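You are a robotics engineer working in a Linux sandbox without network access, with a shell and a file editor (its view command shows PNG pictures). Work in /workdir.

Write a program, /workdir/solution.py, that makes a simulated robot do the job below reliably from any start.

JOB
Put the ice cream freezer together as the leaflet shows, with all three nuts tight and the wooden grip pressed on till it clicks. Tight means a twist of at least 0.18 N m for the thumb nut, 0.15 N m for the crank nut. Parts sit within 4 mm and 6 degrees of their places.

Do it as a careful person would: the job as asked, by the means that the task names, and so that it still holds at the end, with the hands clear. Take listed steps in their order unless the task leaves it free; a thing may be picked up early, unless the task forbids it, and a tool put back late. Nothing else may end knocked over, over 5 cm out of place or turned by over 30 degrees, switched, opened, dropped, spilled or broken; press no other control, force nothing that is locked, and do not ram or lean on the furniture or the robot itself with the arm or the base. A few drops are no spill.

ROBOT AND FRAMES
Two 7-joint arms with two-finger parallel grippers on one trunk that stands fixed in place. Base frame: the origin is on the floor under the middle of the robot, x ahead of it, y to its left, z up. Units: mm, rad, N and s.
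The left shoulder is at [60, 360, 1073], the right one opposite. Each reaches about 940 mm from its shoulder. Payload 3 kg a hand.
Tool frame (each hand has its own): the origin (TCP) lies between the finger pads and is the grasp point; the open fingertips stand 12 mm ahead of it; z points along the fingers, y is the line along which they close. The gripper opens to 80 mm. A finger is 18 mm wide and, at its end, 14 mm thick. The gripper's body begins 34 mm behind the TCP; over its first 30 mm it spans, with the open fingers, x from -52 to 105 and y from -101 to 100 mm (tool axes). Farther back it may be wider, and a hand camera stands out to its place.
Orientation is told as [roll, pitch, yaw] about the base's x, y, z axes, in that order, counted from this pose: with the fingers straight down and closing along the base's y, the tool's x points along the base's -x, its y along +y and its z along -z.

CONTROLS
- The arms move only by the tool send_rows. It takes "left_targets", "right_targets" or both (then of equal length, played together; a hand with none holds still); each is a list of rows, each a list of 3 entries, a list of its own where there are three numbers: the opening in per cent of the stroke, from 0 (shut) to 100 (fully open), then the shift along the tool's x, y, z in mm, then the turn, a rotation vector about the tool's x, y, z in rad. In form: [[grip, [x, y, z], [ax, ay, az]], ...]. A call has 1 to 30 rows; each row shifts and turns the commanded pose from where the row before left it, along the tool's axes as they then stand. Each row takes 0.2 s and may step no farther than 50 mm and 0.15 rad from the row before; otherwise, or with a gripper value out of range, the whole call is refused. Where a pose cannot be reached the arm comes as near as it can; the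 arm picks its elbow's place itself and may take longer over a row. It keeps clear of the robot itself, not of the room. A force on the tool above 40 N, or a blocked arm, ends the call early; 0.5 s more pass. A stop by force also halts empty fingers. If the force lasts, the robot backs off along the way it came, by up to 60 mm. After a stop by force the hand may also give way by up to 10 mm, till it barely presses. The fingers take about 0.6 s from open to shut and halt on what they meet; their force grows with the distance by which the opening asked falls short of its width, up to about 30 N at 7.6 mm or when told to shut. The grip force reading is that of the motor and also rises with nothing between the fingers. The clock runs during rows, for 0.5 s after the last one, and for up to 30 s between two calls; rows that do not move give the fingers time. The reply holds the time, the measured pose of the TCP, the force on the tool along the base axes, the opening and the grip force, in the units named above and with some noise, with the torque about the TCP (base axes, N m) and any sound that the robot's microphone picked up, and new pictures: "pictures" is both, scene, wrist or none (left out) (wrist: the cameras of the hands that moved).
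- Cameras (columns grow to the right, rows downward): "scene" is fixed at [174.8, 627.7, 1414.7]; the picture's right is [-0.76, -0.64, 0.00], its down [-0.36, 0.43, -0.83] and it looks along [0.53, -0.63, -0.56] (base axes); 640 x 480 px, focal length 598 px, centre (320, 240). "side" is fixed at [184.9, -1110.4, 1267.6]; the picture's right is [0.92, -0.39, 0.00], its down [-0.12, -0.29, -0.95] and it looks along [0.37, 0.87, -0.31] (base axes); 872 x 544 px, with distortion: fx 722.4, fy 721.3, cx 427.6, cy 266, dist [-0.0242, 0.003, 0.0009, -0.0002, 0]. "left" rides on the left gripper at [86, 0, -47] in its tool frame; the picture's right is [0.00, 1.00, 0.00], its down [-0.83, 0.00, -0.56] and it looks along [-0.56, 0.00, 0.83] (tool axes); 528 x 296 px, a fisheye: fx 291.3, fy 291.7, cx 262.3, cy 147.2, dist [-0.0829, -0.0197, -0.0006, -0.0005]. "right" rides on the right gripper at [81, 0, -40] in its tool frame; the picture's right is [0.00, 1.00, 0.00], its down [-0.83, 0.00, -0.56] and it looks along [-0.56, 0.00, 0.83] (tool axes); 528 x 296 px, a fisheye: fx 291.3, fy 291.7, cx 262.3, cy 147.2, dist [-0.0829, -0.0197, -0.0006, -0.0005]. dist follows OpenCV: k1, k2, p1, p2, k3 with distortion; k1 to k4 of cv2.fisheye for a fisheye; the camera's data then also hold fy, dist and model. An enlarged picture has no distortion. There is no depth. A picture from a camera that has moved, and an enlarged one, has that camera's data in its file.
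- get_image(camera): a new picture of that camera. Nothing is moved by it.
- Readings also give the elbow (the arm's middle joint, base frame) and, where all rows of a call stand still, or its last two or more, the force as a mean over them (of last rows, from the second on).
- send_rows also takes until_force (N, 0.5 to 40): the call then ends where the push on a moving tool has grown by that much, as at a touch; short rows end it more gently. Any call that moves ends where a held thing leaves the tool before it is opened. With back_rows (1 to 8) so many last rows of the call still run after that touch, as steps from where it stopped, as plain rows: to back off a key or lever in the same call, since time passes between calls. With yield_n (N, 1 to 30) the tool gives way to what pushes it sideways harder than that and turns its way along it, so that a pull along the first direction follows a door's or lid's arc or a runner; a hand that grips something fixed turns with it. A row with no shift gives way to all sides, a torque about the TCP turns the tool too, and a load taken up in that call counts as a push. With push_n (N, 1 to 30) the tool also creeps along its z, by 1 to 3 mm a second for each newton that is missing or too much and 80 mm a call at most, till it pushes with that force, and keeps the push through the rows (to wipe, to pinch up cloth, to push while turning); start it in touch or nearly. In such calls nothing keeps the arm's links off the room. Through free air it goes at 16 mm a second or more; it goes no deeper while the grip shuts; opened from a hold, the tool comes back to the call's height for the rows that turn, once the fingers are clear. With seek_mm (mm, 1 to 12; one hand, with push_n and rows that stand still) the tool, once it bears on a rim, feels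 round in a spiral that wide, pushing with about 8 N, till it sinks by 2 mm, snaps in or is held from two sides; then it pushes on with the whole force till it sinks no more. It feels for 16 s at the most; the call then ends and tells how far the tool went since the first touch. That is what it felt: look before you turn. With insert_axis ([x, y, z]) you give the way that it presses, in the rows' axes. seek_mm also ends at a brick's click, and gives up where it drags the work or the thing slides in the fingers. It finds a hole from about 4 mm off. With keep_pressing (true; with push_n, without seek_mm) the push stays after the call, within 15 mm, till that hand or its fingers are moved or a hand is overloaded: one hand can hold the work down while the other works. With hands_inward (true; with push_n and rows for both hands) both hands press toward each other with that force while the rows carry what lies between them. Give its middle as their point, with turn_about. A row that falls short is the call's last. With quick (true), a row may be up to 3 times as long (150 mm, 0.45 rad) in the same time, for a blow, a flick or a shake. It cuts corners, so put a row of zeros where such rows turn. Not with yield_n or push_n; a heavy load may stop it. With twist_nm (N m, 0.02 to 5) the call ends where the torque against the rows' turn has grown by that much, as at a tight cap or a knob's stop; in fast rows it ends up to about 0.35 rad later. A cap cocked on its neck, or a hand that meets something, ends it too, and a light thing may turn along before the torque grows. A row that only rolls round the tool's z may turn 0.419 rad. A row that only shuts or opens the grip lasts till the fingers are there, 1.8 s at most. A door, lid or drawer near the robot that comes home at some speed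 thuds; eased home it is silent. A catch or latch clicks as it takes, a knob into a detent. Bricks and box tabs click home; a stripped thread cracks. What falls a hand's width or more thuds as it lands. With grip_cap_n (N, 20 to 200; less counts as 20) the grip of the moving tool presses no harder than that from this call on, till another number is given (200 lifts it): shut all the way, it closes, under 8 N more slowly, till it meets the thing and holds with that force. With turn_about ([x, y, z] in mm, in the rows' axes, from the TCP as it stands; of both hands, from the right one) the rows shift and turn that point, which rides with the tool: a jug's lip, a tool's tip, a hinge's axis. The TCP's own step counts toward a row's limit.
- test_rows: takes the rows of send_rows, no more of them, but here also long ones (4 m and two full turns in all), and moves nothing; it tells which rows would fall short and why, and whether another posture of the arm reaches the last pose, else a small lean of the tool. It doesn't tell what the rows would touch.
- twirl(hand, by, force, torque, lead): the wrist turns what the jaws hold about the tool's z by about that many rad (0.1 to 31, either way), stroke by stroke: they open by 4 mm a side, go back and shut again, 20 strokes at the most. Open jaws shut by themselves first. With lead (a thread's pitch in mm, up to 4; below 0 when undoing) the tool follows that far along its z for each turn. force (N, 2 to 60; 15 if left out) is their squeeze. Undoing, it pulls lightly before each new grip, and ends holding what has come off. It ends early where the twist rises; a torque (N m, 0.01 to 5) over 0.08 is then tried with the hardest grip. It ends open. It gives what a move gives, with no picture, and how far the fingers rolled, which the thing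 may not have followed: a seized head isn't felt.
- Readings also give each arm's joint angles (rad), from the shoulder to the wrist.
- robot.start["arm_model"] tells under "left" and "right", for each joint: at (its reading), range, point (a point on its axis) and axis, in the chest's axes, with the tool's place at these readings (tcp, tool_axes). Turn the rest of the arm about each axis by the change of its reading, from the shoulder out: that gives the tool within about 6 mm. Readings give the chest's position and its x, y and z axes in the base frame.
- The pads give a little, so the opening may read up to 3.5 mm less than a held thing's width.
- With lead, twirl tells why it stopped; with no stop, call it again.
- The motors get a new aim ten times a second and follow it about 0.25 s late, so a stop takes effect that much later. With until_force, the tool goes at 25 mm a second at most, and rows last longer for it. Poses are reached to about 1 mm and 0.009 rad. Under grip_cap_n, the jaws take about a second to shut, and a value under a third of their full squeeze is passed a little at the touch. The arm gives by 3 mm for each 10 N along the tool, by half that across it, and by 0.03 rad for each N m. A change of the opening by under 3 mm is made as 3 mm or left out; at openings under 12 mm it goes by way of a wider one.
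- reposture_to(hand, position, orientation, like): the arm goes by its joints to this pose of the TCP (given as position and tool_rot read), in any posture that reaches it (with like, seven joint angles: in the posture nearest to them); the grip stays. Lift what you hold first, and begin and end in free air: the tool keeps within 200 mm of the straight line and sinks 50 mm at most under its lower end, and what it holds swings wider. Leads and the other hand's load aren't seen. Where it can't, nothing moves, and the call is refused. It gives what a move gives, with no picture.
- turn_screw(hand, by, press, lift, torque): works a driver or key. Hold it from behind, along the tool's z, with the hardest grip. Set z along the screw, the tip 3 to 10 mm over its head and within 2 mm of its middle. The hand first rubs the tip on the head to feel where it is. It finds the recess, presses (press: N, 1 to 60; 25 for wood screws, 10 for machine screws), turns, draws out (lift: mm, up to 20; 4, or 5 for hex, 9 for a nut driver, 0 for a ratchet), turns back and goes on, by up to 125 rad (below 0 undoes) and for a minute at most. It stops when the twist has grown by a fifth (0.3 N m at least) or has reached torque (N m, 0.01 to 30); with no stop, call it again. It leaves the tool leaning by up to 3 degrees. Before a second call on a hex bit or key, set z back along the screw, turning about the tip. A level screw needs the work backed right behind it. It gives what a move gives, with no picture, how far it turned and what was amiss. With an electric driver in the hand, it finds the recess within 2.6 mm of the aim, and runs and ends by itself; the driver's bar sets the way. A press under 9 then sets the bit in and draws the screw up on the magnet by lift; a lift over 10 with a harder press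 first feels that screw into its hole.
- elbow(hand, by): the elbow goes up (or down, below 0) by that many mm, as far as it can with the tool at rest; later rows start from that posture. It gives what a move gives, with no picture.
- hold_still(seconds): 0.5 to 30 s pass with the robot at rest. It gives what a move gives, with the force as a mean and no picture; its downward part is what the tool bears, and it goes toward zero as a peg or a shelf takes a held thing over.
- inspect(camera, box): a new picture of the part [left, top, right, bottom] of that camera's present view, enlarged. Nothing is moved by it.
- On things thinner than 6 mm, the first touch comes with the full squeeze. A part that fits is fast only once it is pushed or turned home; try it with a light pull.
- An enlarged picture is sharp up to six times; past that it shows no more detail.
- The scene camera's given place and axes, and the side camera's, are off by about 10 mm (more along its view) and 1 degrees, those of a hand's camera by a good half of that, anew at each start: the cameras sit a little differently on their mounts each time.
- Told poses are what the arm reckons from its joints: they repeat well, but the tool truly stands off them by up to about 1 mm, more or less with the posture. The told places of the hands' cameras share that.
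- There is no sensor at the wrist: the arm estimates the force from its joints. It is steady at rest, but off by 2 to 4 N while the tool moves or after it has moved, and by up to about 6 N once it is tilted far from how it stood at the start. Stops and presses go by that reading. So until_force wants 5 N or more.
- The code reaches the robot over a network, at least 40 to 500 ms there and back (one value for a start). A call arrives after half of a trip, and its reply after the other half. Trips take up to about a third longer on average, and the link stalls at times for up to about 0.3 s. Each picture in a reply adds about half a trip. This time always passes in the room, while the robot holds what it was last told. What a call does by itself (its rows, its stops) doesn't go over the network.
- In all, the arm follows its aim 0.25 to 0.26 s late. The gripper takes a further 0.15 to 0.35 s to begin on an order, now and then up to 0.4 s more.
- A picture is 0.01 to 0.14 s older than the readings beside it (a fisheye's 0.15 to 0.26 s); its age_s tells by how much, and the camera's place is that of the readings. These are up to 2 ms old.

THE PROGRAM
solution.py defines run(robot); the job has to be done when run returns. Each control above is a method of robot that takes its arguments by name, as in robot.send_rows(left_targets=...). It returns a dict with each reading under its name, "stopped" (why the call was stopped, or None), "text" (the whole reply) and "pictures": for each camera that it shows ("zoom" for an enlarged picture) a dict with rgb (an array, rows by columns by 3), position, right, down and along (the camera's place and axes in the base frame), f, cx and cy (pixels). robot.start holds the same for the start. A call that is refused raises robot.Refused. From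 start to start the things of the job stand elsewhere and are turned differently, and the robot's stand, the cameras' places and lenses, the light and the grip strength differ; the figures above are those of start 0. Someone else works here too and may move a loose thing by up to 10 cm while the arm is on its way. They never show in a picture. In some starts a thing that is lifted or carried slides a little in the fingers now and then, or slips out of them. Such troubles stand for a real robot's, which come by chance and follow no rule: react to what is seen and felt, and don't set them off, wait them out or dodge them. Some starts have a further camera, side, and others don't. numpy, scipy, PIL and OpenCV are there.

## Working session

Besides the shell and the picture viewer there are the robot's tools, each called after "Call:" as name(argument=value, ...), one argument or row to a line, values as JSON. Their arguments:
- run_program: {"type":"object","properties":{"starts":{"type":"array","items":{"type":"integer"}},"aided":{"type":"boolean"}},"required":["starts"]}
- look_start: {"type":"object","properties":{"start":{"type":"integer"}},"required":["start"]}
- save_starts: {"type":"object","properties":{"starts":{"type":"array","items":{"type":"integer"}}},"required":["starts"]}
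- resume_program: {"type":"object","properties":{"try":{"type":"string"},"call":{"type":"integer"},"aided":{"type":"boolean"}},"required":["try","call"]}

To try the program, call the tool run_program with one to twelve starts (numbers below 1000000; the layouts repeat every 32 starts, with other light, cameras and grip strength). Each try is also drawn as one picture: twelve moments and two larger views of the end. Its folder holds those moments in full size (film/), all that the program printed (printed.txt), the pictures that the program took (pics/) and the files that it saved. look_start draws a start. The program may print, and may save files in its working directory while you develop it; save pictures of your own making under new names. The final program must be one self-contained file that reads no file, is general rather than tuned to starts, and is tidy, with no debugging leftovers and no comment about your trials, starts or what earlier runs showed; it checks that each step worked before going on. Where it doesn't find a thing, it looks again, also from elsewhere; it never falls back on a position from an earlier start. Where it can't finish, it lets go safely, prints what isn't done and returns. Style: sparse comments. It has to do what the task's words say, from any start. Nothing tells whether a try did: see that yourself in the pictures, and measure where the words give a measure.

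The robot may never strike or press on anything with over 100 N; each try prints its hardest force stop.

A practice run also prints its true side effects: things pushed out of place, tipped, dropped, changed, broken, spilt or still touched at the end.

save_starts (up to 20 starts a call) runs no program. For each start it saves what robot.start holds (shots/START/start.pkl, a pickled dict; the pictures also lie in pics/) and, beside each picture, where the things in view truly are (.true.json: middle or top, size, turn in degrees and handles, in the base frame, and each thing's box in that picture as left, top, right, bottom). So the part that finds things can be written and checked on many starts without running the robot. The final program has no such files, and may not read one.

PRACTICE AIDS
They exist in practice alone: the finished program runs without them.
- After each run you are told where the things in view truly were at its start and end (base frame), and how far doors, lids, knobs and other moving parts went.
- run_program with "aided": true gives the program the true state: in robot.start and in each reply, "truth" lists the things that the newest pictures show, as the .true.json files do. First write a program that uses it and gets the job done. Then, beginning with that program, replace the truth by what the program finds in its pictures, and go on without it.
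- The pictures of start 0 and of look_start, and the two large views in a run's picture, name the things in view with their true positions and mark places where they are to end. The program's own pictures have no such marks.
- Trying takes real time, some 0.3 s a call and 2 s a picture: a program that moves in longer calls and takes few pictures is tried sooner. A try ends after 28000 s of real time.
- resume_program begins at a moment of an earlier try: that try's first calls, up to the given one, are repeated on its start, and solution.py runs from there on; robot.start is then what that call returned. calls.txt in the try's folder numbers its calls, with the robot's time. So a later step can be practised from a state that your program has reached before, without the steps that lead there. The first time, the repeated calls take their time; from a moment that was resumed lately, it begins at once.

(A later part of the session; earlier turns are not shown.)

Call:
run_program(
  starts=[0,3,12,14,1,2,4,5,6,7,9,13],
  aided=true,
)

```text
start 0: the program ran to its end; ended at 331 s after 158 calls; force stops 3, the hardest at 44 N; side effects: none; picture: runs/048_start0/film.png
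truly, at the start (base frame, mm): freezer tub middle [783.0, 31.0, 820.0], turned -91.0 degrees; cream can middle [790.0, 232.0, 799.0], turned -93.0 degrees; dasher middle [628.0, 168.0, 831.0], turned -90.0 degrees; can lid middle [793.0, 349.0, 754.0], turned -67.0 degrees; bridge middle [799.0, -265.0, 761.0], turned -90.0 degrees; crank arm middle [748.0, -231.0, 759.0], turned -89.0 degrees; thumb nut middle [616.0, -165.0, 748.0], turned 25.0 degrees; thumb nut middle [580.0, -217.0, 748.0], turned -18.0 degrees; crank nut middle [610.0, -341.0, 748.0], turned 4.0 degrees; wooden grip middle [682.0, -305.0, 762.0], turned -26.0 degrees
truly, at the end (base frame, mm): freezer tub middle [691.0, -1.0, 820.0], turned -74.0 degrees; cream can middle [790.0, 232.0, 799.0], turned -93.0 degrees; dasher middle [628.0, 168.0, 831.0], turned -89.0 degrees; can lid middle [793.0, 349.0, 754.0], turned -67.0 degrees; bridge middle [799.0, -265.0, 761.0], turned -90.0 degrees; crank arm middle [748.0, -231.0, 759.0], turned -89.0 degrees; thumb nut middle [655.0, -195.0, 748.0], turned -65.0 degrees; thumb nut middle [720.0, -99.0, 896.0], turned 12.0 degrees; crank nut middle [610.0, -341.0, 748.0], turned 4.0 degrees; wooden grip middle [682.0, -305.0, 762.0], turned -26.0 degrees
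BARE
While tightening the thumb nut: stopped in row 1 (left hand): the force on the tool passed its limit at 44 N (the readings are from after the stop); the commanded pose is now the measured one.
While tightening the thumb nut: stopped in row 27 (left hand): the force on the tool passed its limit at 40 N (the readings are from after the stop); the commanded pose is now the measured one.
While tightening the thumb nut: stopped in row 27 (left hand): the force on the tool passed its limit at 40 N (the readings are from after the stop); the commanded pose is now the measured one.
Not done: tightening the thumb nut, mounting the thumb nut, tightening the thumb nut

start 3: the program ran to its end; ended at 411 s after 194 calls; force stops 1, the hardest at 40 N; side effects: none; picture: runs/048_start3/film.png
truly, at the start (base frame, mm): freezer tub middle [816.0, 35.0, 820.0], turned -95.0 degrees; cream can middle [842.0, 259.0, 799.0], turned -96.0 degrees; dasher middle [631.0, 144.0, 831.0], turned -51.0 degrees; can lid middle [807.0, 396.0, 754.0], turned -112.0 degrees; bridge middle [856.0, -276.0, 761.0], turned -79.0 degrees; crank arm middle [770.0, -254.0, 759.0], turned -115.0 degrees; thumb nut middle [640.0, -146.0, 748.0], turned 27.0 degrees; thumb nut middle [575.0, -121.0, 748.0], turned -10.0 degrees; crank nut middle [650.0, -223.0, 748.0], turned 37.0 degrees; wooden grip middle [643.0, -290.0, 762.0], turned -12.0 degrees
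truly, at the end (base frame, mm): freezer tub middle [690.0, 20.0, 820.0], turned -78.0 degrees; cream can middle [842.0, 259.0, 799.0], turned -96.0 degrees; dasher middle [624.0, 210.0, 831.0], turned -21.0 degrees; can lid middle [807.0, 396.0, 754.0], turned -112.0 degrees; bridge middle [791.0, -360.0, 761.0], turned -140.0 degrees; crank arm middle [770.0, -254.0, 759.0], turned -115.0 degrees; thumb nut middle [711.0, -80.0, 896.0], turned -5.0 degrees; thumb nut middle [575.0, -121.0, 748.0], turned -10.0 degrees; crank nut middle [650.0, -223.0, 748.0], turned 37.0 degrees; wooden grip middle [643.0, -290.0, 762.0], turned -12.0 degrees
BARE
While tightening the thumb nut: something is in the way of the left fingers.
While tightening the thumb nut: something is in the way of the left fingers.
While tightening the thumb nut: something is in the way of the left fingers.
Not done: tightening the thumb nut, mounting the thumb nut, tightening the thumb nut

start 12: the program ran to its end; ended at 379 s after 174 calls; force stops 0; side effects: none; picture: runs/048_start12/film.png
truly, at the start (base frame, mm): freezer tub middle [824.0, 10.0, 820.0], turned -101.0 degrees; cream can middle [829.0, 202.0, 799.0], turned -98.0 degrees; dasher middle [637.0, 181.0, 831.0], turned -88.0 degrees; can lid middle [834.0, 336.0, 754.0], turned -99.0 degrees; bridge middle [826.0, -255.0, 761.0], turned -85.0 degrees; crank arm middle [755.0, -200.0, 759.0], turned -76.0 degrees; thumb nut middle [617.0, -101.0, 748.0], turned 20.0 degrees; thumb nut middle [639.0, -229.0, 748.0], turned -13.0 degrees; crank nut middle [591.0, -267.0, 748.0], turned 0.0 degrees; wooden grip middle [735.0, -312.0, 762.0], turned 7.0 degrees
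truly, at the end (base frame, mm): freezer tub middle [689.0, 0.0, 820.0], turned -84.0 degrees; cream can middle [829.0, 202.0, 799.0], turned -98.0 degrees; dasher middle [637.0, 182.0, 831.0], turned -88.0 degrees; can lid middle [834.0, 336.0, 754.0], turned -99.0 degrees; bridge middle [826.0, -255.0, 761.0], turned -85.0 degrees; crank arm middle [672.0, -375.0, 759.0], turned -16.0 degrees; thumb nut middle [700.0, -102.0, 896.0], turned 42.0 degrees; thumb nut middle [639.0, -229.0, 748.0], turned -13.0 degrees; crank nut middle [591.0, -267.0, 748.0], turned 0.0 degrees; wooden grip middle [735.0, -312.0, 762.0], turned 7.0 degrees
BARE
While tightening the thumb nut: something is in the way of the left fingers.
While tightening the thumb nut: something is in the way of the left fingers.
While tightening the thumb nut: something is in the way of the left fingers.
Not done: tightening the thumb nut, mounting the thumb nut, tightening the thumb nut

start 14: the program ran to its end; ended at 503 s after 224 calls; force stops 0; side effects: none; picture: runs/048_start14/film.png
truly, at the start (base frame, mm): freezer tub middle [783.0, 9.0, 820.0], turned -89.0 degrees; cream can middle [839.0, 220.0, 799.0], turned -87.0 degrees; dasher middle [647.0, 210.0, 831.0], turned -99.0 degrees; can lid middle [665.0, 336.0, 754.0], turned -105.0 degrees; bridge middle [947.0, -247.0, 761.0], turned -59.0 degrees; crank arm middle [786.0, -261.0, 759.0], turned -75.0 degrees; thumb nut middle [660.0, -164.0, 748.0], turned 39.0 degrees; thumb nut middle [584.0, -127.0, 748.0], turned -11.0 degrees; crank nut middle [715.0, -169.0, 748.0], turned -38.0 degrees; wooden grip middle [638.0, -325.0, 762.0], turned -28.0 degrees
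truly, at the end (base frame, mm): freezer tub middle [690.0, 19.0, 820.0], turned -72.0 degrees; cream can middle [839.0, 220.0, 799.0], turned -87.0 degrees; dasher middle [649.0, 209.0, 831.0], turned -99.0 degrees; can lid middle [665.0, 336.0, 754.0], turned -105.0 degrees; bridge middle [760.0, -405.0, 761.0], turned -59.0 degrees; crank arm middle [786.0, -261.0, 759.0], turned -75.0 degrees; thumb nut middle [722.0, -78.0, 896.0], turned 49.0 degrees; thumb nut middle [584.0, -127.0, 748.0], turned -11.0 degrees; crank nut middle [701.0, -225.0, 748.0], turned -38.0 degrees; wooden grip middle [638.0, -325.0, 762.0], turned -28.0 degrees
BARE
While drawing the tub within reach: the thumb nut is not where it was expected.
While tightening the thumb nut: something is in the way of the left fingers.
While tightening the thumb nut: something is in the way of the left fingers.
While tightening the thumb nut: something is in the way of the left fingers.
Not done: tightening the thumb nut, mounting the thumb nut, tightening the thumb nut

start 1: the program ran to its end; ended at 417 s after 223 calls; force stops 0; side effects: none; picture: runs/048_start1/film.png
truly, at the start (base frame, mm): freezer tub middle [797.0, 20.0, 820.0], turned -96.0 degrees; cream can middle [821.0, 234.0, 799.0], turned -83.0 degrees; dasher middle [709.0, 221.0, 831.0], turned -83.0 degrees; can lid middle [822.0, 373.0, 754.0], turned -94.0 degrees; bridge middle [818.0, -289.0, 761.0], turned -82.0 degrees; crank arm middle [720.0, -238.0, 759.0], turned -78.0 degrees; thumb nut middle [597.0, -130.0, 748.0], turned -18.0 degrees; thumb nut middle [662.0, -159.0, 748.0], turned -26.0 degrees; crank nut middle [615.0, -288.0, 748.0], turned 2.0 degrees; wooden grip middle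 [749.0, -322.0, 762.0], turned -2.0 degrees
truly, at the end (base frame, mm): freezer tub middle [661.0, 28.0, 820.0], turned -78.0 degrees; cream can middle [821.0, 234.0, 799.0], turned -83.0 degrees; dasher middle [709.0, 221.0, 831.0], turned -83.0 degrees; can lid middle [822.0, 373.0, 754.0], turned -94.0 degrees; bridge middle [662.0, 28.0, 896.0], turned 102.0 degrees; crank arm middle [720.0, -238.0, 759.0], turned -78.0 degrees; thumb nut middle [611.0, -210.0, 748.0], turned -19.0 degrees; thumb nut middle [682.0, -72.0, 896.0], turned -75.0 degrees; crank nut middle [615.0, -288.0, 748.0], turned 2.0 degrees; wooden grip middle [749.0, -322.0, 762.0], turned -2.0 degrees
BRIDGE
While tightening the thumb nut: the left hand falls short of its aim.
While tightening the thumb nut: the left hand falls short of its aim.
While tightening the thumb nut: the left hand falls short of its aim.
Not done: tightening the thumb nut, mounting the thumb nut, tightening the thumb nut

start 2: the program ran to its end; ended at 439 s after 208 calls; force stops 0; side effects: none; picture: runs/048_start2/film.png
truly, at the start (base frame, mm): freezer tub middle [768.0, 4.0, 820.0], turned -84.0 degrees; cream can middle [807.0, 243.0, 799.0], turned -95.0 degrees; dasher middle [641.0, 251.0, 831.0], turned -97.0 degrees; can lid middle [727.0, 412.0, 754.0], turned -69.0 degrees; bridge middle [850.0, -297.0, 761.0], turned -108.0 degrees; crank arm middle [690.0, -200.0, 759.0], turned -76.0 degrees; thumb nut middle [619.0, -65.0, 748.0], turned -11.0 degrees; thumb nut middle [616.0, -121.0, 748.0], turned -29.0 degrees; crank nut middle [629.0, -194.0, 748.0], turned 3.0 degrees; wooden grip middle [615.0, -296.0, 762.0], turned 6.0 degrees
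truly, at the end (base frame, mm): freezer tub middle [670.0, 47.0, 820.0], turned -67.0 degrees; cream can middle [807.0, 243.0, 799.0], turned -95.0 degrees; dasher middle [641.0, 251.0, 831.0], turned -97.0 degrees; can lid middle [727.0, 412.0, 754.0], turned -69.0 degrees; bridge middle [671.0, 47.0, 896.0], turned -67.0 degrees; crank arm middle [690.0, -200.0, 759.0], turned -76.0 degrees; thumb nut middle [775.0, -224.0, 748.0], turned -101.0 degrees; thumb nut middle [711.0, -46.0, 896.0], turned -36.0 degrees; crank nut middle [629.0, -194.0, 748.0], turned 3.0 degrees; wooden grip middle [615.0, -296.0, 762.0], turned 6.0 degrees
BRIDGE
While tightening the thumb nut: something is in the way of the left fingers.
While tightening the thumb nut: something is in the way of the left fingers.
While tightening the thumb nut: something is in the way of the left fingers.
Not done: tightening the thumb nut, mounting the thumb nut, tightening the thumb nut

start 4: the program ran to its end; ended at 382 s after 187 calls; force stops 0; side effects: none; picture: runs/048_start4/film.png
truly, at the start (base frame, mm): freezer tub middle [744.0, 31.0, 820.0], turned -85.0 degrees; cream can middle [886.0, 270.0, 799.0], turned -84.0 degrees; dasher middle [683.0, 218.0, 831.0], turned -78.0 degrees; can lid middle [720.0, 369.0, 754.0], turned -99.0 degrees; bridge middle [857.0, -296.0, 761.0], turned -116.0 degrees; crank arm middle [698.0, -224.0, 759.0], turned -106.0 degrees; thumb nut middle [674.0, -126.0, 748.0], turned -11.0 degrees; thumb nut middle [616.0, -171.0, 748.0], turned -21.0 degrees; crank nut middle [614.0, -324.0, 748.0], turned 29.0 degrees; wooden grip middle [737.0, -317.0, 762.0], turned 14.0 degrees
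truly, at the end (base frame, mm): freezer tub middle [661.0, 28.0, 820.0], turned -77.0 degrees; cream can middle [886.0, 270.0, 799.0], turned -84.0 degrees; dasher middle [684.0, 218.0, 831.0], turned -77.0 degrees; can lid middle [720.0, 369.0, 754.0], turned -99.0 degrees; bridge middle [660.0, 29.0, 896.0], turned -77.0 degrees; crank arm middle [698.0, -224.0, 759.0], turned -106.0 degrees; thumb nut middle [683.0, -72.0, 896.0], turned 107.0 degrees; thumb nut middle [616.0, -171.0, 748.0], turned -21.0 degrees; crank nut middle [614.0, -324.0, 748.0], turned 29.0 degrees; wooden grip middle [737.0, -317.0, 762.0], turned 14.0 degrees
BRIDGE
While tightening the thumb nut: the left hand falls short of its aim.
While tightening the thumb nut: the left hand falls short of its aim.
While tightening the thumb nut: the left hand falls short of its aim.
Not done: tightening the thumb nut, mounting the thumb nut, tightening the thumb nut

start 5: the program ran to its end; ended at 501 s after 248 calls; force stops 3, the hardest at 40 N; side effects: none; picture: runs/048_start5/film.png
truly, at the start (base frame, mm): freezer tub middle [781.0, 19.0, 820.0], turned -101.0 degrees; cream can middle [857.0, 270.0, 799.0], turned -102.0 degrees; dasher middle [614.0, 174.0, 831.0], turned -98.0 degrees; can lid middle [842.0, 410.0, 754.0], turned -98.0 degrees; bridge middle [849.0, -250.0, 761.0], turned -97.0 degrees; crank arm middle [715.0, -189.0, 759.0], turned -106.0 degrees; thumb nut middle [605.0, -177.0, 748.0], turned -31.0 degrees; thumb nut middle [676.0, -302.0, 748.0], turned 30.0 degrees; crank nut middle [574.0, -271.0, 748.0], turned -15.0 degrees; wooden grip middle [630.0, -356.0, 762.0], turned -14.0 degrees
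truly, at the end (base frame, mm): freezer tub middle [679.0, 1.0, 820.0], turned -84.0 degrees; cream can middle [857.0, 270.0, 799.0], turned -102.0 degrees; dasher middle [614.0, 174.0, 831.0], turned -98.0 degrees; can lid middle [842.0, 410.0, 754.0], turned -98.0 degrees; bridge middle [679.0, 2.0, 896.0], turned -84.0 degrees; crank arm middle [714.0, -225.0, 759.0], turned 163.0 degrees; thumb nut middle [690.0, -100.0, 896.0], turned -129.0 degrees; thumb nut middle [676.0, -302.0, 748.0], turned 30.0 degrees; crank nut middle [574.0, -271.0, 748.0], turned -15.0 degrees; wooden grip middle [630.0, -356.0, 762.0], turned -14.0 degrees
BRIDGE
While mounting the bridge: the bridge slipped out of the fingers.
While tightening the thumb nut: stopped in row 29 (left hand): the force on the tool passed its limit at 40 N (the readings are from after the stop); the commanded pose is now the measured one.
While tightening the thumb nut: stopped in row 30 (left hand): the force on the tool passed its limit at 40 N (the readings are from after the stop); the commanded pose is now the measured one.
While tightening the thumb nut: stopped in row 30 (left hand): the force on the tool passed its limit at 40 N (the readings are from after the stop); the commanded pose is now the measured one.
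Not done: tightening the thumb nut, mounting the thumb nut, tightening the thumb nut

start 6: the program ran to its end; ended at 605 s after 281 calls; force stops 0; side effects: none; picture: runs/048_start6/film.png
truly, at the start (base frame, mm): freezer tub middle [803.0, 5.0, 820.0], turned -83.0 degrees; cream can middle [802.0, 240.0, 799.0], turned -98.0 degrees; dasher middle [648.0, 167.0, 831.0], turned -91.0 degrees; can lid middle [721.0, 396.0, 754.0], turned -67.0 degrees; bridge middle [839.0, -300.0, 761.0], turned -90.0 degrees; crank arm middle [686.0, -244.0, 759.0], turned -75.0 degrees; thumb nut middle [587.0, -72.0, 748.0], turned 14.0 degrees; thumb nut middle [602.0, -201.0, 748.0], turned 26.0 degrees; crank nut middle [623.0, -332.0, 748.0], turned 27.0 degrees; wooden grip middle [763.0, -390.0, 762.0], turned 12.0 degrees
truly, at the end (base frame, mm): freezer tub middle [680.0, -18.0, 820.0], turned -82.0 degrees; cream can middle [802.0, 240.0, 799.0], turned -98.0 degrees; dasher middle [647.0, 167.0, 831.0], turned -93.0 degrees; can lid middle [721.0, 396.0, 754.0], turned -67.0 degrees; bridge middle [681.0, -17.0, 896.0], turned 98.0 degrees; crank arm middle [684.0, -268.0, 759.0], turned -76.0 degrees; thumb nut middle [610.0, -269.0, 748.0], turned 14.0 degrees; thumb nut middle [694.0, -119.0, 896.0], turned 81.0 degrees; crank nut middle [623.0, -332.0, 748.0], turned 27.0 degrees; wooden grip middle [763.0, -390.0, 762.0], turned 12.0 degrees
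BRIDGE
While drawing the tub within reach: the crank arm slipped out of the fingers.
While mounting the bridge: the bridge is not where it was expected.
While tightening the thumb nut: something is in the way of the left fingers.
While tightening the thumb nut: something is in the way of the left fingers.
While tightening the thumb nut: something is in the way of the left fingers.
Not done: tightening the thumb nut, mounting the thumb nut, tightening the thumb nut

start 7: the program ran to its end; ended at 1058 s after 416 calls; force stops 0; side effects: none; picture: runs/048_start7/film.png
truly, at the start (base frame, mm): freezer tub middle [787.0, -1.0, 820.0], turned -88.0 degrees; cream can middle [825.0, 201.0, 799.0], turned -92.0 degrees; dasher middle [678.0, 262.0, 831.0], turned -88.0 degrees; can lid middle [790.0, 360.0, 754.0], turned -105.0 degrees; bridge middle [846.0, -260.0, 761.0], turned -97.0 degrees; crank arm middle [724.0, -248.0, 759.0], turned -106.0 degrees; thumb nut middle [718.0, -160.0, 748.0], turned -13.0 degrees; thumb nut middle [616.0, -181.0, 748.0], turned -27.0 degrees; crank nut middle [652.0, -314.0, 748.0], turned -8.0 degrees; wooden grip middle [657.0, -364.0, 762.0], turned 6.0 degrees
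truly, at the end (base frame, mm): freezer tub middle [659.0, 19.0, 820.0], turned -81.0 degrees; cream can middle [825.0, 201.0, 799.0], turned -92.0 degrees; dasher middle [678.0, 262.0, 831.0], turned -88.0 degrees; can lid middle [790.0, 360.0, 754.0], turned -105.0 degrees; bridge middle [659.0, 20.0, 896.0], turned -81.0 degrees; crank arm middle [724.0, -248.0, 759.0], turned -106.0 degrees; thumb nut middle [675.0, -82.0, 890.0], turned 98.0 degrees; thumb nut middle [643.0, 120.0, 890.0], turned -121.0 degrees; crank nut middle [652.0, -314.0, 748.0], turned -8.0 degrees; wooden grip middle [657.0, -364.0, 762.0], turned 6.0 degrees
BRIDGE
While mounting the bridge: the bridge slipped out of the fingers.

NUT start:227[2] z888 g0 | f:102[12] z888 g34 | f:-24[21] z887 g33 | f:-149[31] z887 g33 | f:-277[38] z887 g33 | f:-403[2] z886 g33 | f:-530[10] z886 g33 | f:-655[20] z886 g33 | f:-782[28] z885 g33 | f:-907[38] z885 g33 | f:-1035[0] z884 g33 | f:-1160[10] z884 g33 | f:-1285[20] z884 g34 | f:-1412[28] z883 g33 | f:-1539[36] z883 g33 | S:-1666[44] z883 g33 | S:-1791[9] z882 g33 | S:-1917[18] z882 g33 | S:-1975[5] z882 g33 | S:-1975[5] z882 g33 | S:-1976[4] z882 g33 | S:-1976[4] z882 g33 | S:-1976[4] z882 g33 | S:-1976[4] z882 g33 | S:-1976[4] z882 g33 | fast:-1983[42] z882 g33 | fast:-1982[43] z882 g33 | slow:-1983[42] z882 g32 | back:-1982[43] z882 g33 | run:-1983[42] z882 g33 | open:-1983[42] z882 g0 | 
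NUT start:32[32] z888 g0 | f:-94[41] z888 g33 | f:-224[1] z887 g33 | f:-349[11] z887 g33 | f:-474[21] z887 g33 | f:-601[29] z886 g33 | f:-727[38] z886 g33 | f:-854[1] z885 g33 | f:-979[11] z885 g33 | f:-1105[20] z885 g33 | f:-1232[28] z884 g33 | f:-1358[37] z884 g33 | f:-1484[1] z884 g33 | f:-1609[11] z883 g33 | f:-1735[20] z883 g32 | S:-1862[28] z883 g33 | S:-1988[37] z882 g33 | S:-2115[0] z882 g33 | S:-2161[44] z882 g34 | S:-2161[44] z882 g33 | S:-2161[44] z882 g33 | S:-2161[44] z882 g33 | S:-2161[44] z882 g34 | S:-2161[44] z882 g33 | S:-2161[44] z882 g33 | fast:-2176[29] z882 g33 | fast:-2200[5] z882 g33 | slow:-2200[5] z882 g33 | back:-2175[30] z882 g33 | run:-2200[5] z882 g33 | open:-2200[5] z882 g0 |

start 9: the program ran to its end; ended at 442 s after 213 calls; force stops 1, the hardest at 40 N; side effects: none; picture: runs/048_start9/film.png
truly, at the start (base frame, mm): freezer tub middle [779.0, 18.0, 820.0], turned -95.0 degrees; cream can middle [879.0, 221.0, 799.0], turned -108.0 degrees; dasher middle [671.0, 233.0, 831.0], turned -93.0 degrees; can lid middle [824.0, 398.0, 754.0], turned -66.0 degrees; bridge middle [811.0, -283.0, 761.0], turned -79.0 degrees; crank arm middle [735.0, -201.0, 759.0], turned -95.0 degrees; thumb nut middle [635.0, -65.0, 748.0], turned -2.0 degrees; thumb nut middle [660.0, -151.0, 748.0], turned -11.0 degrees; crank nut middle [606.0, -217.0, 748.0], turned 23.0 degrees; wooden grip middle [690.0, -312.0, 762.0], turned -2.0 degrees
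truly, at the end (base frame, mm): freezer tub middle [660.0, 37.0, 820.0], turned -78.0 degrees; cream can middle [879.0, 221.0, 799.0], turned -108.0 degrees; dasher middle [671.0, 234.0, 831.0], turned -93.0 degrees; can lid middle [824.0, 398.0, 754.0], turned -66.0 degrees; bridge middle [660.0, 37.0, 896.0], turned -78.0 degrees; crank arm middle [735.0, -201.0, 759.0], turned -95.0 degrees; thumb nut middle [669.0, -194.0, 748.0], turned -31.0 degrees; thumb nut middle [682.0, -62.0, 896.0], turned -13.0 degrees; crank nut middle [606.0, -217.0, 748.0], turned 23.0 degrees; wooden grip middle [690.0, -312.0, 762.0], turned -2.0 degrees
BRIDGE
While tightening the thumb nut: something is in the way of the left fingers.
While tightening the thumb nut: something is in the way of the left fingers.
While tightening the thumb nut: something is in the way of the left fingers.
Not done: tightening the thumb nut, mounting the thumb nut, tightening the thumb nut

start 13: the program ran to its end; ended at 575 s after 294 calls; force stops 0; side effects: none; picture: runs/048_start13/film.png
truly, at the start (base frame, mm): freezer tub middle [771.0, 14.0, 820.0], turned -97.0 degrees; cream can middle [782.0, 227.0, 799.0], turned -85.0 degrees; dasher middle [626.0, 199.0, 831.0], turned -83.0 degrees; can lid middle [818.0, 351.0, 754.0], turned -96.0 degrees; bridge middle [870.0, -286.0, 761.0], turned -73.0 degrees; crank arm middle [728.0, -197.0, 759.0], turned -78.0 degrees; thumb nut middle [598.0, -79.0, 748.0], turned -4.0 degrees; thumb nut middle [617.0, -247.0, 748.0], turned -24.0 degrees; crank nut middle [697.0, -285.0, 748.0], turned -12.0 degrees; wooden grip middle [780.0, -363.0, 762.0], turned 26.0 degrees
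truly, at the end (base frame, mm): freezer tub middle [690.0, 10.0, 820.0], turned -80.0 degrees; cream can middle [782.0, 227.0, 799.0], turned -85.0 degrees; dasher middle [626.0, 199.0, 831.0], turned -83.0 degrees; can lid middle [818.0, 351.0, 754.0], turned -96.0 degrees; bridge middle [691.0, 11.0, 896.0], turned -80.0 degrees; crank arm middle [709.0, -157.0, 759.0], turned 14.0 degrees; thumb nut middle [594.0, -165.0, 748.0], turned -34.0 degrees; thumb nut middle [708.0, -90.0, 896.0], turned 9.0 degrees; crank nut middle [697.0, -285.0, 748.0], turned -12.0 degrees; wooden grip middle [780.0, -363.0, 762.0], turned 26.0 degrees
BRIDGE
While drawing the tub within reach: the bridge slipped out of the fingers.
While tightening the thumb nut: something is in the way of the left fingers.
While tightening the thumb nut: something is in the way of the left fingers.
While tightening the thumb nut: something is in the way of the left fingers.
Not done: tightening the thumb nut, mounting the thumb nut, tightening the thumb nut
```

```bash
cd /workdir; wc -l src/*; cat src/g_job.py
```

```text
  242 src/a_geometry.py
   74 src/b_shapes.py
  259 src/c_vision.py
  141 src/d_parts.py
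  236 src/e_hand.py
  531 src/f_bench.py
  318 src/g_job.py
 1801 total
# ---------------------------------------------------------------- the leaflet's steps

CRANK_YAW = -pi / 3
THREAD = 6
NUDGES = np.vstack([np.zeros(3), ring(0, 0, 1.1, 6)[[0, 2, 4, 3, 5, 1]]])


class Joint:
    """How a thing goes to its seat in the tub's frame.

    At `clear` above the seat it moves freely, and held `aside` it lets the camera see the guides
    within `span` of the seat. Each stage is a guide to follow and the height to go down to.
    """

    def __init__(self, thing, seat, clear, aside, span, *stages):
        self.thing, self.seat, self.stages = thing, seat, stages
        self.clear, self.aside, self.span = clear, aside, span
        self.guides = list(dict.fromkeys(guide for guide, _ in stages))
        self.way = None

    def goal(self, turn, guide=None, rise=0.0):
        seats = [g.T @ inv(g.seat) @ self.seat for g in (guide or self.guides[-1], self.guides[-1])]
        return upright(*seats[0][:3, 3] + UP * rise, yaw_of(seats[1]) + turn)

    def peeks(self, T):
        return [shifted(T, UP * self.clear + side * self.aside * T[:3, 1]) for side in (1, -1)]

    def focus(self, guide):
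        P = guide.skin
        P = P[norm(P[:, :2] - self.goal(0, guide)[:2, 3], axis=1) < self.span]
        return P[P[:, 2] > P[:, 2].max() - 45]


class Job(Handler):
    def steps(self):
        tub, can, dasher, crank = self.tub, self.can, self.dasher, self.crank
        arm = upright(z=178, yaw=CRANK_YAW)

        def mounting(thing, *joint):
            return f'mounting the {thing.part.name}', partial(self.mount, Joint(thing, *joint))

        yield 'finding the parts', self.get_bearings
        yield 'drawing the tub within reach', self.bring_tub
        yield mounting(can, upright(z=20), 155, 30, 120, (tub, 17), (tub, 0))
        yield mounting(dasher, upright(z=23, yaw=CRANK_YAW), 152, 45, 45, (can, 121), (can, 60), (can, 0))
        yield mounting(self.lid, upright(z=130), 90, 62, 45, (dasher, 80), (dasher, 40), (can, 20), (can, 10))
        yield mounting(self.bridge, upright(z=135), 82, 40, 120, (dasher, 50), (dasher, 31), (tub, 28), (tub, 0))
        for nut, x in zip(self.thumb_nuts, (102, -102)):
            yield mounting(nut, upright(x, z=148), 28, 30, 20, (tub, 16), (tub, 0))
            yield 'tightening the thumb nut', partial(self.tighten_thumb_nut, nut)
        yield mounting(crank, arm, 42, 35, 10, (dasher, 31), (dasher, 14), (dasher, 0))
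        yield mounting(self.crank_nut, upright(z=196), 28, 35, 10, (dasher, 13), (dasher, 0))
        yield 'tightening the crank nut', self.tighten_crank_nut
        yield mounting(self.grip, arm @ upright(80, z=13), 40, 32, 15, (crank, 29), (crank, 0))
        yield 'pressing the wooden grip on', self.press_grip
        yield 'setting the crank as shown', self.set_crank

    def plan(self, joint):
        """The easiest way to take the thing and mount it: hand, hold and the turn about its seat."""
        thing, P = joint.thing, self.obstacles(joint.thing)
        turns = np.arange(0, 2 * pi - 0.01, thing.part.period or pi / 12)
        last = joint.stages[-1][1]
        best, choice = np.inf, None
        for effort, hand, hold in [] if thing.fallen else self.best_grasps(thing, thing.part.holds):
            if effort >= best:
                break
            for turn in turns:
                T = joint.goal(turn) @ hold.T
                total = effort + max(hand.strain(peek) for peek in joint.peeks(T))
                if total < best:
                    total += self.effort(hand, hold, shifted(T, UP * last), P, 0.5, (0, 25, joint.clear))
                if total < best:
                    best, choice = total, (hand, hold, turn)
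        return choice

    def prepare(self, joint):
        """Finds the thing, and moves it where that is needed, till there is a plan."""
        thing = joint.thing
        for _ in range(5):
            self.bring_tub()
            if thing.lost or thing.on_table:
                self.find(thing)
            choice = self.plan(joint)
            if choice:
                return choice
            self.move_aside(thing)
        raise Trouble(f'there is no way to mount the {thing.part.name}')

    def mount(self, joint):
        try:
            joint.way = hand, hold, turn = self.prepare(joint)
        except Trouble:
            if joint.way and joint.thing.lost:
                # It may have slipped onto its seat.
                with suppress(Trouble):
                    self.confirm(joint)
                    return
            if joint.thing.lost:
                self.unprop(joint.thing)
            raise
        self.take(hand, joint.thing, hold)
        for nudge in NUDGES:
            self.take_aim(hand, joint, turn)
            if self.insert(hand, joint, turn, nudge):
                break
        else:
            raise Trouble(f'the {joint.thing.part.name} does not go on')
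        self.let_go(hand, hand.T @ hand.carried)
        self.confirm(joint)

    def confirm(self, joint):
        thing, (hand, hold, turn) = joint.thing, joint.way
        self.call_up(hand)
        thing.T, views = joint.goal(0), []
        P = thing.skin[thing.skin[:, 2] > thing.top - 45]
        for T in joint.peeks(joint.goal(turn) @ hold.T):
            hand.go(raised(hand.T, T[2, 3]), T)
            views.append(hand.look(P, 10))
        self.measure(thing, views, P.mean(0), 10, 8, lean=0.1 if thing in (self.lid, self.crank) else 0.002)
        if thing is self.grip:
            # The crank turns freely under it.
            x, y, _ = (thing.T - self.crank.T)[:3, 3]
            self.place(self.crank, upright(*self.crank.T[:3, 3], np.arctan2(y, x)))
        error = (thing.T - joint.goal(0))[:3, 3]
        if norm(error[:2]) > 3.5 or abs(error[2]) > 3 or lean_of(thing.T) > (0.2 if thing is self.crank else 0.06):
            raise Trouble(f'the {thing.part.name} does not sit properly')
        thing.seat = joint.seat

    def take_aim(self, hand, joint, turn):
        """Measures the guides and the thing in the hand, from either side of the seat."""
        thing, views = joint.thing, {t: [] for t in (joint.thing, *joint.guides)}
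        for k, T in enumerate(joint.peeks(joint.goal(turn) @ inv(hand.carried))):
            hand.go(T) if k else self.travel(hand, T)
            views[thing].append(hand.look(apply(hand.T @ hand.carried, thing.part.shape.skin), 6))
            for guide in joint.guides:
                views[guide].append(hand.look(joint.focus(guide), 10))
        turns = spread(0.12, 0.04)[:, None] * [0, 1, 0]
        hand.carried, agreement = locate(views.pop(thing), thing.part.shape, hand.carried, np.zeros(3), (4, 0, 6),
                                         turns, (1, 0.3, 1, 0.01, 0.03, 0.01), riding=True)
        if agreement < 0.5:
            raise Trouble(f'the {thing.part.name} has shifted in the fingers')
        for guide in joint.guides[::-1]:
            for view in views[guide]:
                view.covers.append((thing.part.shape, view.tool @ hand.carried))
            self.measure(guide, views[guide], joint.focus(guide).mean(0))

    def insert(self, hand, joint, turn, nudge):
        """Lowers the thing stage by stage; tells whether it came down to its seat."""
        def pose(guide, rise):
            return shifted(joint.goal(turn, guide, rise) @ inv(hand.carried), nudge)

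        hand.go(pose(joint.guides[0], joint.clear))
        hand.go(pose(*joint.stages[0]), within=0.35, pace=15)
        for guide, rise in joint.stages[1:]:
            goal = pose(guide, rise)
            if hand.feel(shifted(goal, UP * (-4 if rise == 0 else 0))) and hand.T[2, 3] > goal[2, 3] + 2.5:
                hand.go(raised(hand.T, pose(guide, joint.clear)[2, 3]), pace=10)
                return False
        return True

    def regard(self, hand, thing, yaw, above=(0, 0, 17), **slack):
        """Measures a mounted thing on the way down to a point of it."""
        views, point = [], apply(thing.T, above)
        for rise in (90, 35):
            T = tool_pose(point + UP * rise, yaw)
            hand.go(T) if views else self.travel(hand, T)
            views.append(hand.look(thing.skin, 10))
        self.measure(thing, views, thing.heart, **slack)

    def screw(self, hand, fork, nut, yaw, sweep, twist):
        """Turns the nut down in strokes round the tool's yaw, till it bears the twist and the fingers slip on it."""
        def rewind():
            *_, height, _, _, _, angle = hand.coordinates(hand.T) - hand.coordinates(T)
            return hand.twist(opening, angle, height)

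        def stroke(pace):
            return hand.twist(0, sweep, sweep / (2 * pi), pace)

        def turn(rows, **options):
            stopped = hand.send(rows, **options)
            if not hand.holding:
                raise Trouble(f'the fingers missed the {nut.part.name}')
            return stopped

        hand.hold = nut.part.holds[0]
        hand.jaws = opening = hand.hold.width + 9
        self.regard(hand, nut, yaw, rise=6)
        seated = self.tub.T[2, 3] + nut.seat[2, 3] - THREAD
        T = tool_pose(nut.T[:3, 3] + 14.5 * UP, yaw + sweep / 2)
        hand.go(shifted(T, UP * 24), within=0.5)
        if hand.feel(T):
            raise Trouble(f'something is in the way of the fingers at the {nut.part.name}')
        hand.go(T, within=0.6)
        for _ in range(int((min(nut.T[2, 3] - seated, THREAD) - 0.7) * 2 * pi / sweep)):
            turn(rewind() + stroke(0.4))
        for _ in range(24):
            turn(rewind() + hand.twist(0, 0, 0))
            if turn(stroke(0.12)[1:], twist_nm=twist):
                hand.send(rewind())
                if hand.bears(twist + 0.01):
                    break
        else:
            raise Trouble(f'the {nut.part.name} does not get tight')
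        fork.grip(0)
        for _ in range(4):
            turn(rewind() + stroke(0.12))
        hand.grip(opening)
        hand.go(shifted(hand.T, UP * 50), pace=15)
        nut.T[2, 3] = seated
        self.regard(hand, nut, yaw, rise=6)
        if nut.T[2, 3] > seated + 3:
            raise Trouble(f'the {nut.part.name} is stuck above its seat')

    def tighten(self, nut, hand, yaw, sweep, twist, lever, width):
        """The other hand stands round the lever like a fork, so that nothing turns along with the nut."""
        fork = self.left if hand is self.right else self.right
        x, y, _ = self.tub.T[:3, 3] - lever
        T = tool_pose(lever, np.arctan2(y, x), 0.85)
        self.call_up(fork)
        fork.jaws = width + 20
        self.travel(fork, backed(T, 45), within=0.8)
        try:
            if fork.feel(T):
                raise Trouble(f'something is in the way of the {fork.name} fingers')
            fork.grip(width + 4)
            self.screw(hand, fork, nut, yaw, sweep, twist)
        finally:
            fork.grip(width + 20)
            fork.go(backed(T, 90), pace=15, within=10)
            self.park(fork)
        self.park(hand)

    def tighten_thumb_nut(self, nut):
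        x, y, _ = (self.tub.T - nut.T)[:3, 3]
        ear = apply(self.tub.T, (-1.04 * nut.seat[0, 3], 0, 134))
        self.tighten(nut, self.left if y < 0 else self.right, np.arctan2(y, x), 2.2, 0.18, ear, 28)

    def regard_crank(self):
        self.call_up(self.right)
        self.right.jaws = 60
        self.regard(self.right, self.crank, yaw_of(self.crank.T) + pi, (50, 0, 60),
                    reach=12, rise=6, lean=0.1, turn=0.12)

    def tighten_crank_nut(self):
        self.regard_crank()
        crank, nut, yaw = self.crank, self.crank_nut, yaw_of(self.crank.T)
        level = upright(*crank.T[:2, 3], self.tub.T[2, 3] + crank.seat[2, 3], yaw)
        self.tighten(nut, self.left, yaw, 1.6, 0.15, apply(level, (80, 0, 7)), 25)
        self.place(crank, level)
        self.regard_crank()

    def press_grip(self):
        hand, grip, yaw = self.right, self.grip, yaw_of(self.crank.T) + pi
        self.call_up(hand)
        hand.jaws = 40
        self.regard(hand, grip, yaw, (0, 0, 35))
        hand.grip(0)
        T = tool_pose(apply(grip.T, (0, 0, 54)), yaw)
        hand.go(shifted(T, UP * 8), within=0.5)
        self.link.heard, free = '', hand.reading('contact_force')[2]
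        hand.feel(shifted(T, UP * -10), 6)
        for _ in range(25):
            hand.send(hand.rows([upright(z=1)] * 2 + [np.eye(4)] * 2))
            if hand.reading('contact_force')[2] - free > (24 if self.link.heard else 33):
                break
        else:
            raise Trouble('the wooden grip does not bear a press')
        hand.go(shifted(T, UP * 40), pace=10)

    def set_crank(self):
        """Leads the crank by its wooden grip to where the leaflet shows it."""
        hand, crank = self.right, self.crank
        self.find(self.tub)
        for _ in range(3):
            self.regard_crank()
            error = wrap(yaw_of(self.tub.T) + CRANK_YAW - yaw_of(crank.T))
            if abs(error) < 0.04:
                return
            hub, hold = upright(*crank.T[:3, 3], yaw_of(crank.T)), tool_pose((80, 0, 47), pi)
            hand.jaws = 44
            hand.go(shifted(hub @ hold, UP * 30), within=0.8)
            if hand.feel(hub @ hold):
                raise Trouble('something is in the way of the fingers at the wooden grip')
            hand.grip(28)
            hand.go(hub @ upright(yaw=error + 0.01 * np.sign(error)) @ hold, pace=5, within=1)
            hand.grip(44)
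            hand.go(shifted(hand.T, UP * 40))
            self.place(crank, hub @ upright(yaw=error))
        raise Trouble('the crank does not stay where it is led')

    def work(self):
        steps = list(self.steps())
        for k, (name, step) in enumerate(steps):
            if not self.attempt(name, step):
                print('Not done:', ', '.join(name for name, _ in steps[k:]))
                with suppress(Trouble):
                    self.recover()
                break
        for hand in self.hands:
            with suppress(Trouble):
                self.park(hand)

    def attempt(self, name, step):
        for again in range(12):
            try:
                if again:
                    self.recover()
                if again and self.site is not None:
                    self.find(self.tub)
                step()
                return True
            except Trouble as trouble:
                print(f'While {name}: {trouble}.')
        return False


def run(robot):
    Job(robot).work()
```

```bash
cd /workdir; ls runs | tail -30; cat dev/build.py; cat dev/patch.py
```

```text
046_start118
046_start121
046_start122
046_start125
046_start126
046_start127
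047_start128
047_start130
047_start136
047_start137
047_start138
047_start139
047_start141
047_start145
047_start146
047_start149
047_start151
047_start156
048_start0
048_start1
048_start12
048_start13
048_start14
048_start2
048_start3
048_start4
048_start5
048_start6
048_start7
048_start9
"""build.py [final] | [resume RUN CALL FIRST LAST] ; extra patch in dev/patch.py if 'patch' given"""
import glob,sys
a=sys.argv[1:];s=''.join(open(f).read() for f in sorted(glob.glob('/workdir/src/[a-y]_*.py')))
if 'final' not in a:
    s+=open('/workdir/dev/z_debug.py').read()
    s+='RESUME = '+(repr((open(f'/workdir/runs/{a[1]}/state{a[2]}.pkl','rb').read(),int(a[3]),int(a[4]))) if a and a[0]=='resume' else 'None')+'\n'
    if 'patch' in a: s+=open('/workdir/dev/patch.py').read()
compile(s,'solution.py','exec');open('/workdir/solution.py','w').write(s);print(len(s.split('\n')),'lines')

def _screw(self, hand, fork, nut, yaw, sweep, twist):
    rb = self.link.robot; S = dict(last=None, total=0.0)
    def look(tag):
        g = hand.reading('grip_force')
        tr = rb.get_image(camera=hand.name)['truth']
        c = [t for t in tr if t['name'] == nut.part.name and norm(np.array(t['centre'][:2]) - nut.T[:2, 3]) < 20]
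        b = [t for t in tr if t['name'] == 'freezer tub']
        if not c or not b: return _print(f'{tag}:?', end=' ')
        rel = c[0]['yaw'] - b[0]['yaw']
        if S['last'] is None: S['total'] = rel % 360
        else: S['total'] += (rel - S['last'] + 240) % 360 - 240
        S['last'] = rel
        _print(f"{tag}:{S['total']:.0f}[{S['total'] % 45:.0f}] z{c[0]['foot_top_z'][0]:.0f} g{g:.0f}", end=' | ', flush=True)
    def rewind():
        *_, height, _, _, _, angle = hand.coordinates(hand.T) - hand.coordinates(T)
        return hand.twist(opening, angle, height)
    def stroke(pace, s=sweep): return hand.twist(0, s, s / (2 * pi), pace)
    hand.hold = nut.part.holds[0]
    hand.jaws = opening = hand.hold.width + 9
    self.regard(hand, nut, yaw, rise=6)
    seated = self.tub.T[2, 3] + nut.seat[2, 3] - THREAD
    T = tool_pose(nut.T[:3, 3] + 14.5 * UP, yaw + sweep / 2)
    hand.go(shifted(T, UP * 24), within=0.5); hand.feel(T); hand.go(T, within=0.6)
    _print('\nNUT', end=' '); look('start')
    for k in range(int((min(nut.T[2, 3] - seated, THREAD) - 0.7) * 2 * pi / sweep)):
        hand.send(rewind() + stroke(0.4)); look('f')
    fork.grip(0); same = 0
    for k in range(14):
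        a = S['total']; hand.send(rewind() + stroke(0.12)); look('S')
        same = same + 1 if a - S['total'] < 60 else 0
        if same >= 7: break
    for k in range(2): hand.send(rewind() + stroke(0.4)); look('fast')
    hand.send(rewind() + stroke(0.03, 0.8)); look('slow')
    hand.send(rewind()); hand.grip(0)
    hand.send(hand.rows([upright(yaw=-0.1)] * 5)); look('back')
    hand.send(hand.rows([upright(yaw=0.3)] * 6)); look('run')
    hand.grip(opening); look('open')
    hand.go(shifted(hand.T, UP * 50), pace=15)
    nut.T[2, 3] = seated
Job.screw = _screw
def _steps(self):
    tub = self.tub
    def mounting(thing, *joint): return f'mounting the {thing.part.name}', partial(self.mount, Joint(thing, *joint))
    bare = int(self.link.robot.start['left_position'][0]) % 3 == 0
    _print('BARE' if bare else 'BRIDGE')
    yield 'finding the parts', self.get_bearings
    yield 'drawing the tub within reach', self.bring_tub
    if not bare: yield mounting(self.bridge, upright(z=135), 82, 40, 120, (tub, 28), (tub, 0))
    for nut, x in zip(self.thumb_nuts, (102, -102)):
        yield mounting(nut, upright(x, z=148), 28, 30, 20, (tub, 16), (tub, 0))
        yield 'tightening the thumb nut', partial(self.tighten_thumb_nut, nut)
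Job.steps = _steps
def _attempt(self, name, step, f=Job.attempt):
    return f(self, name, step)
```

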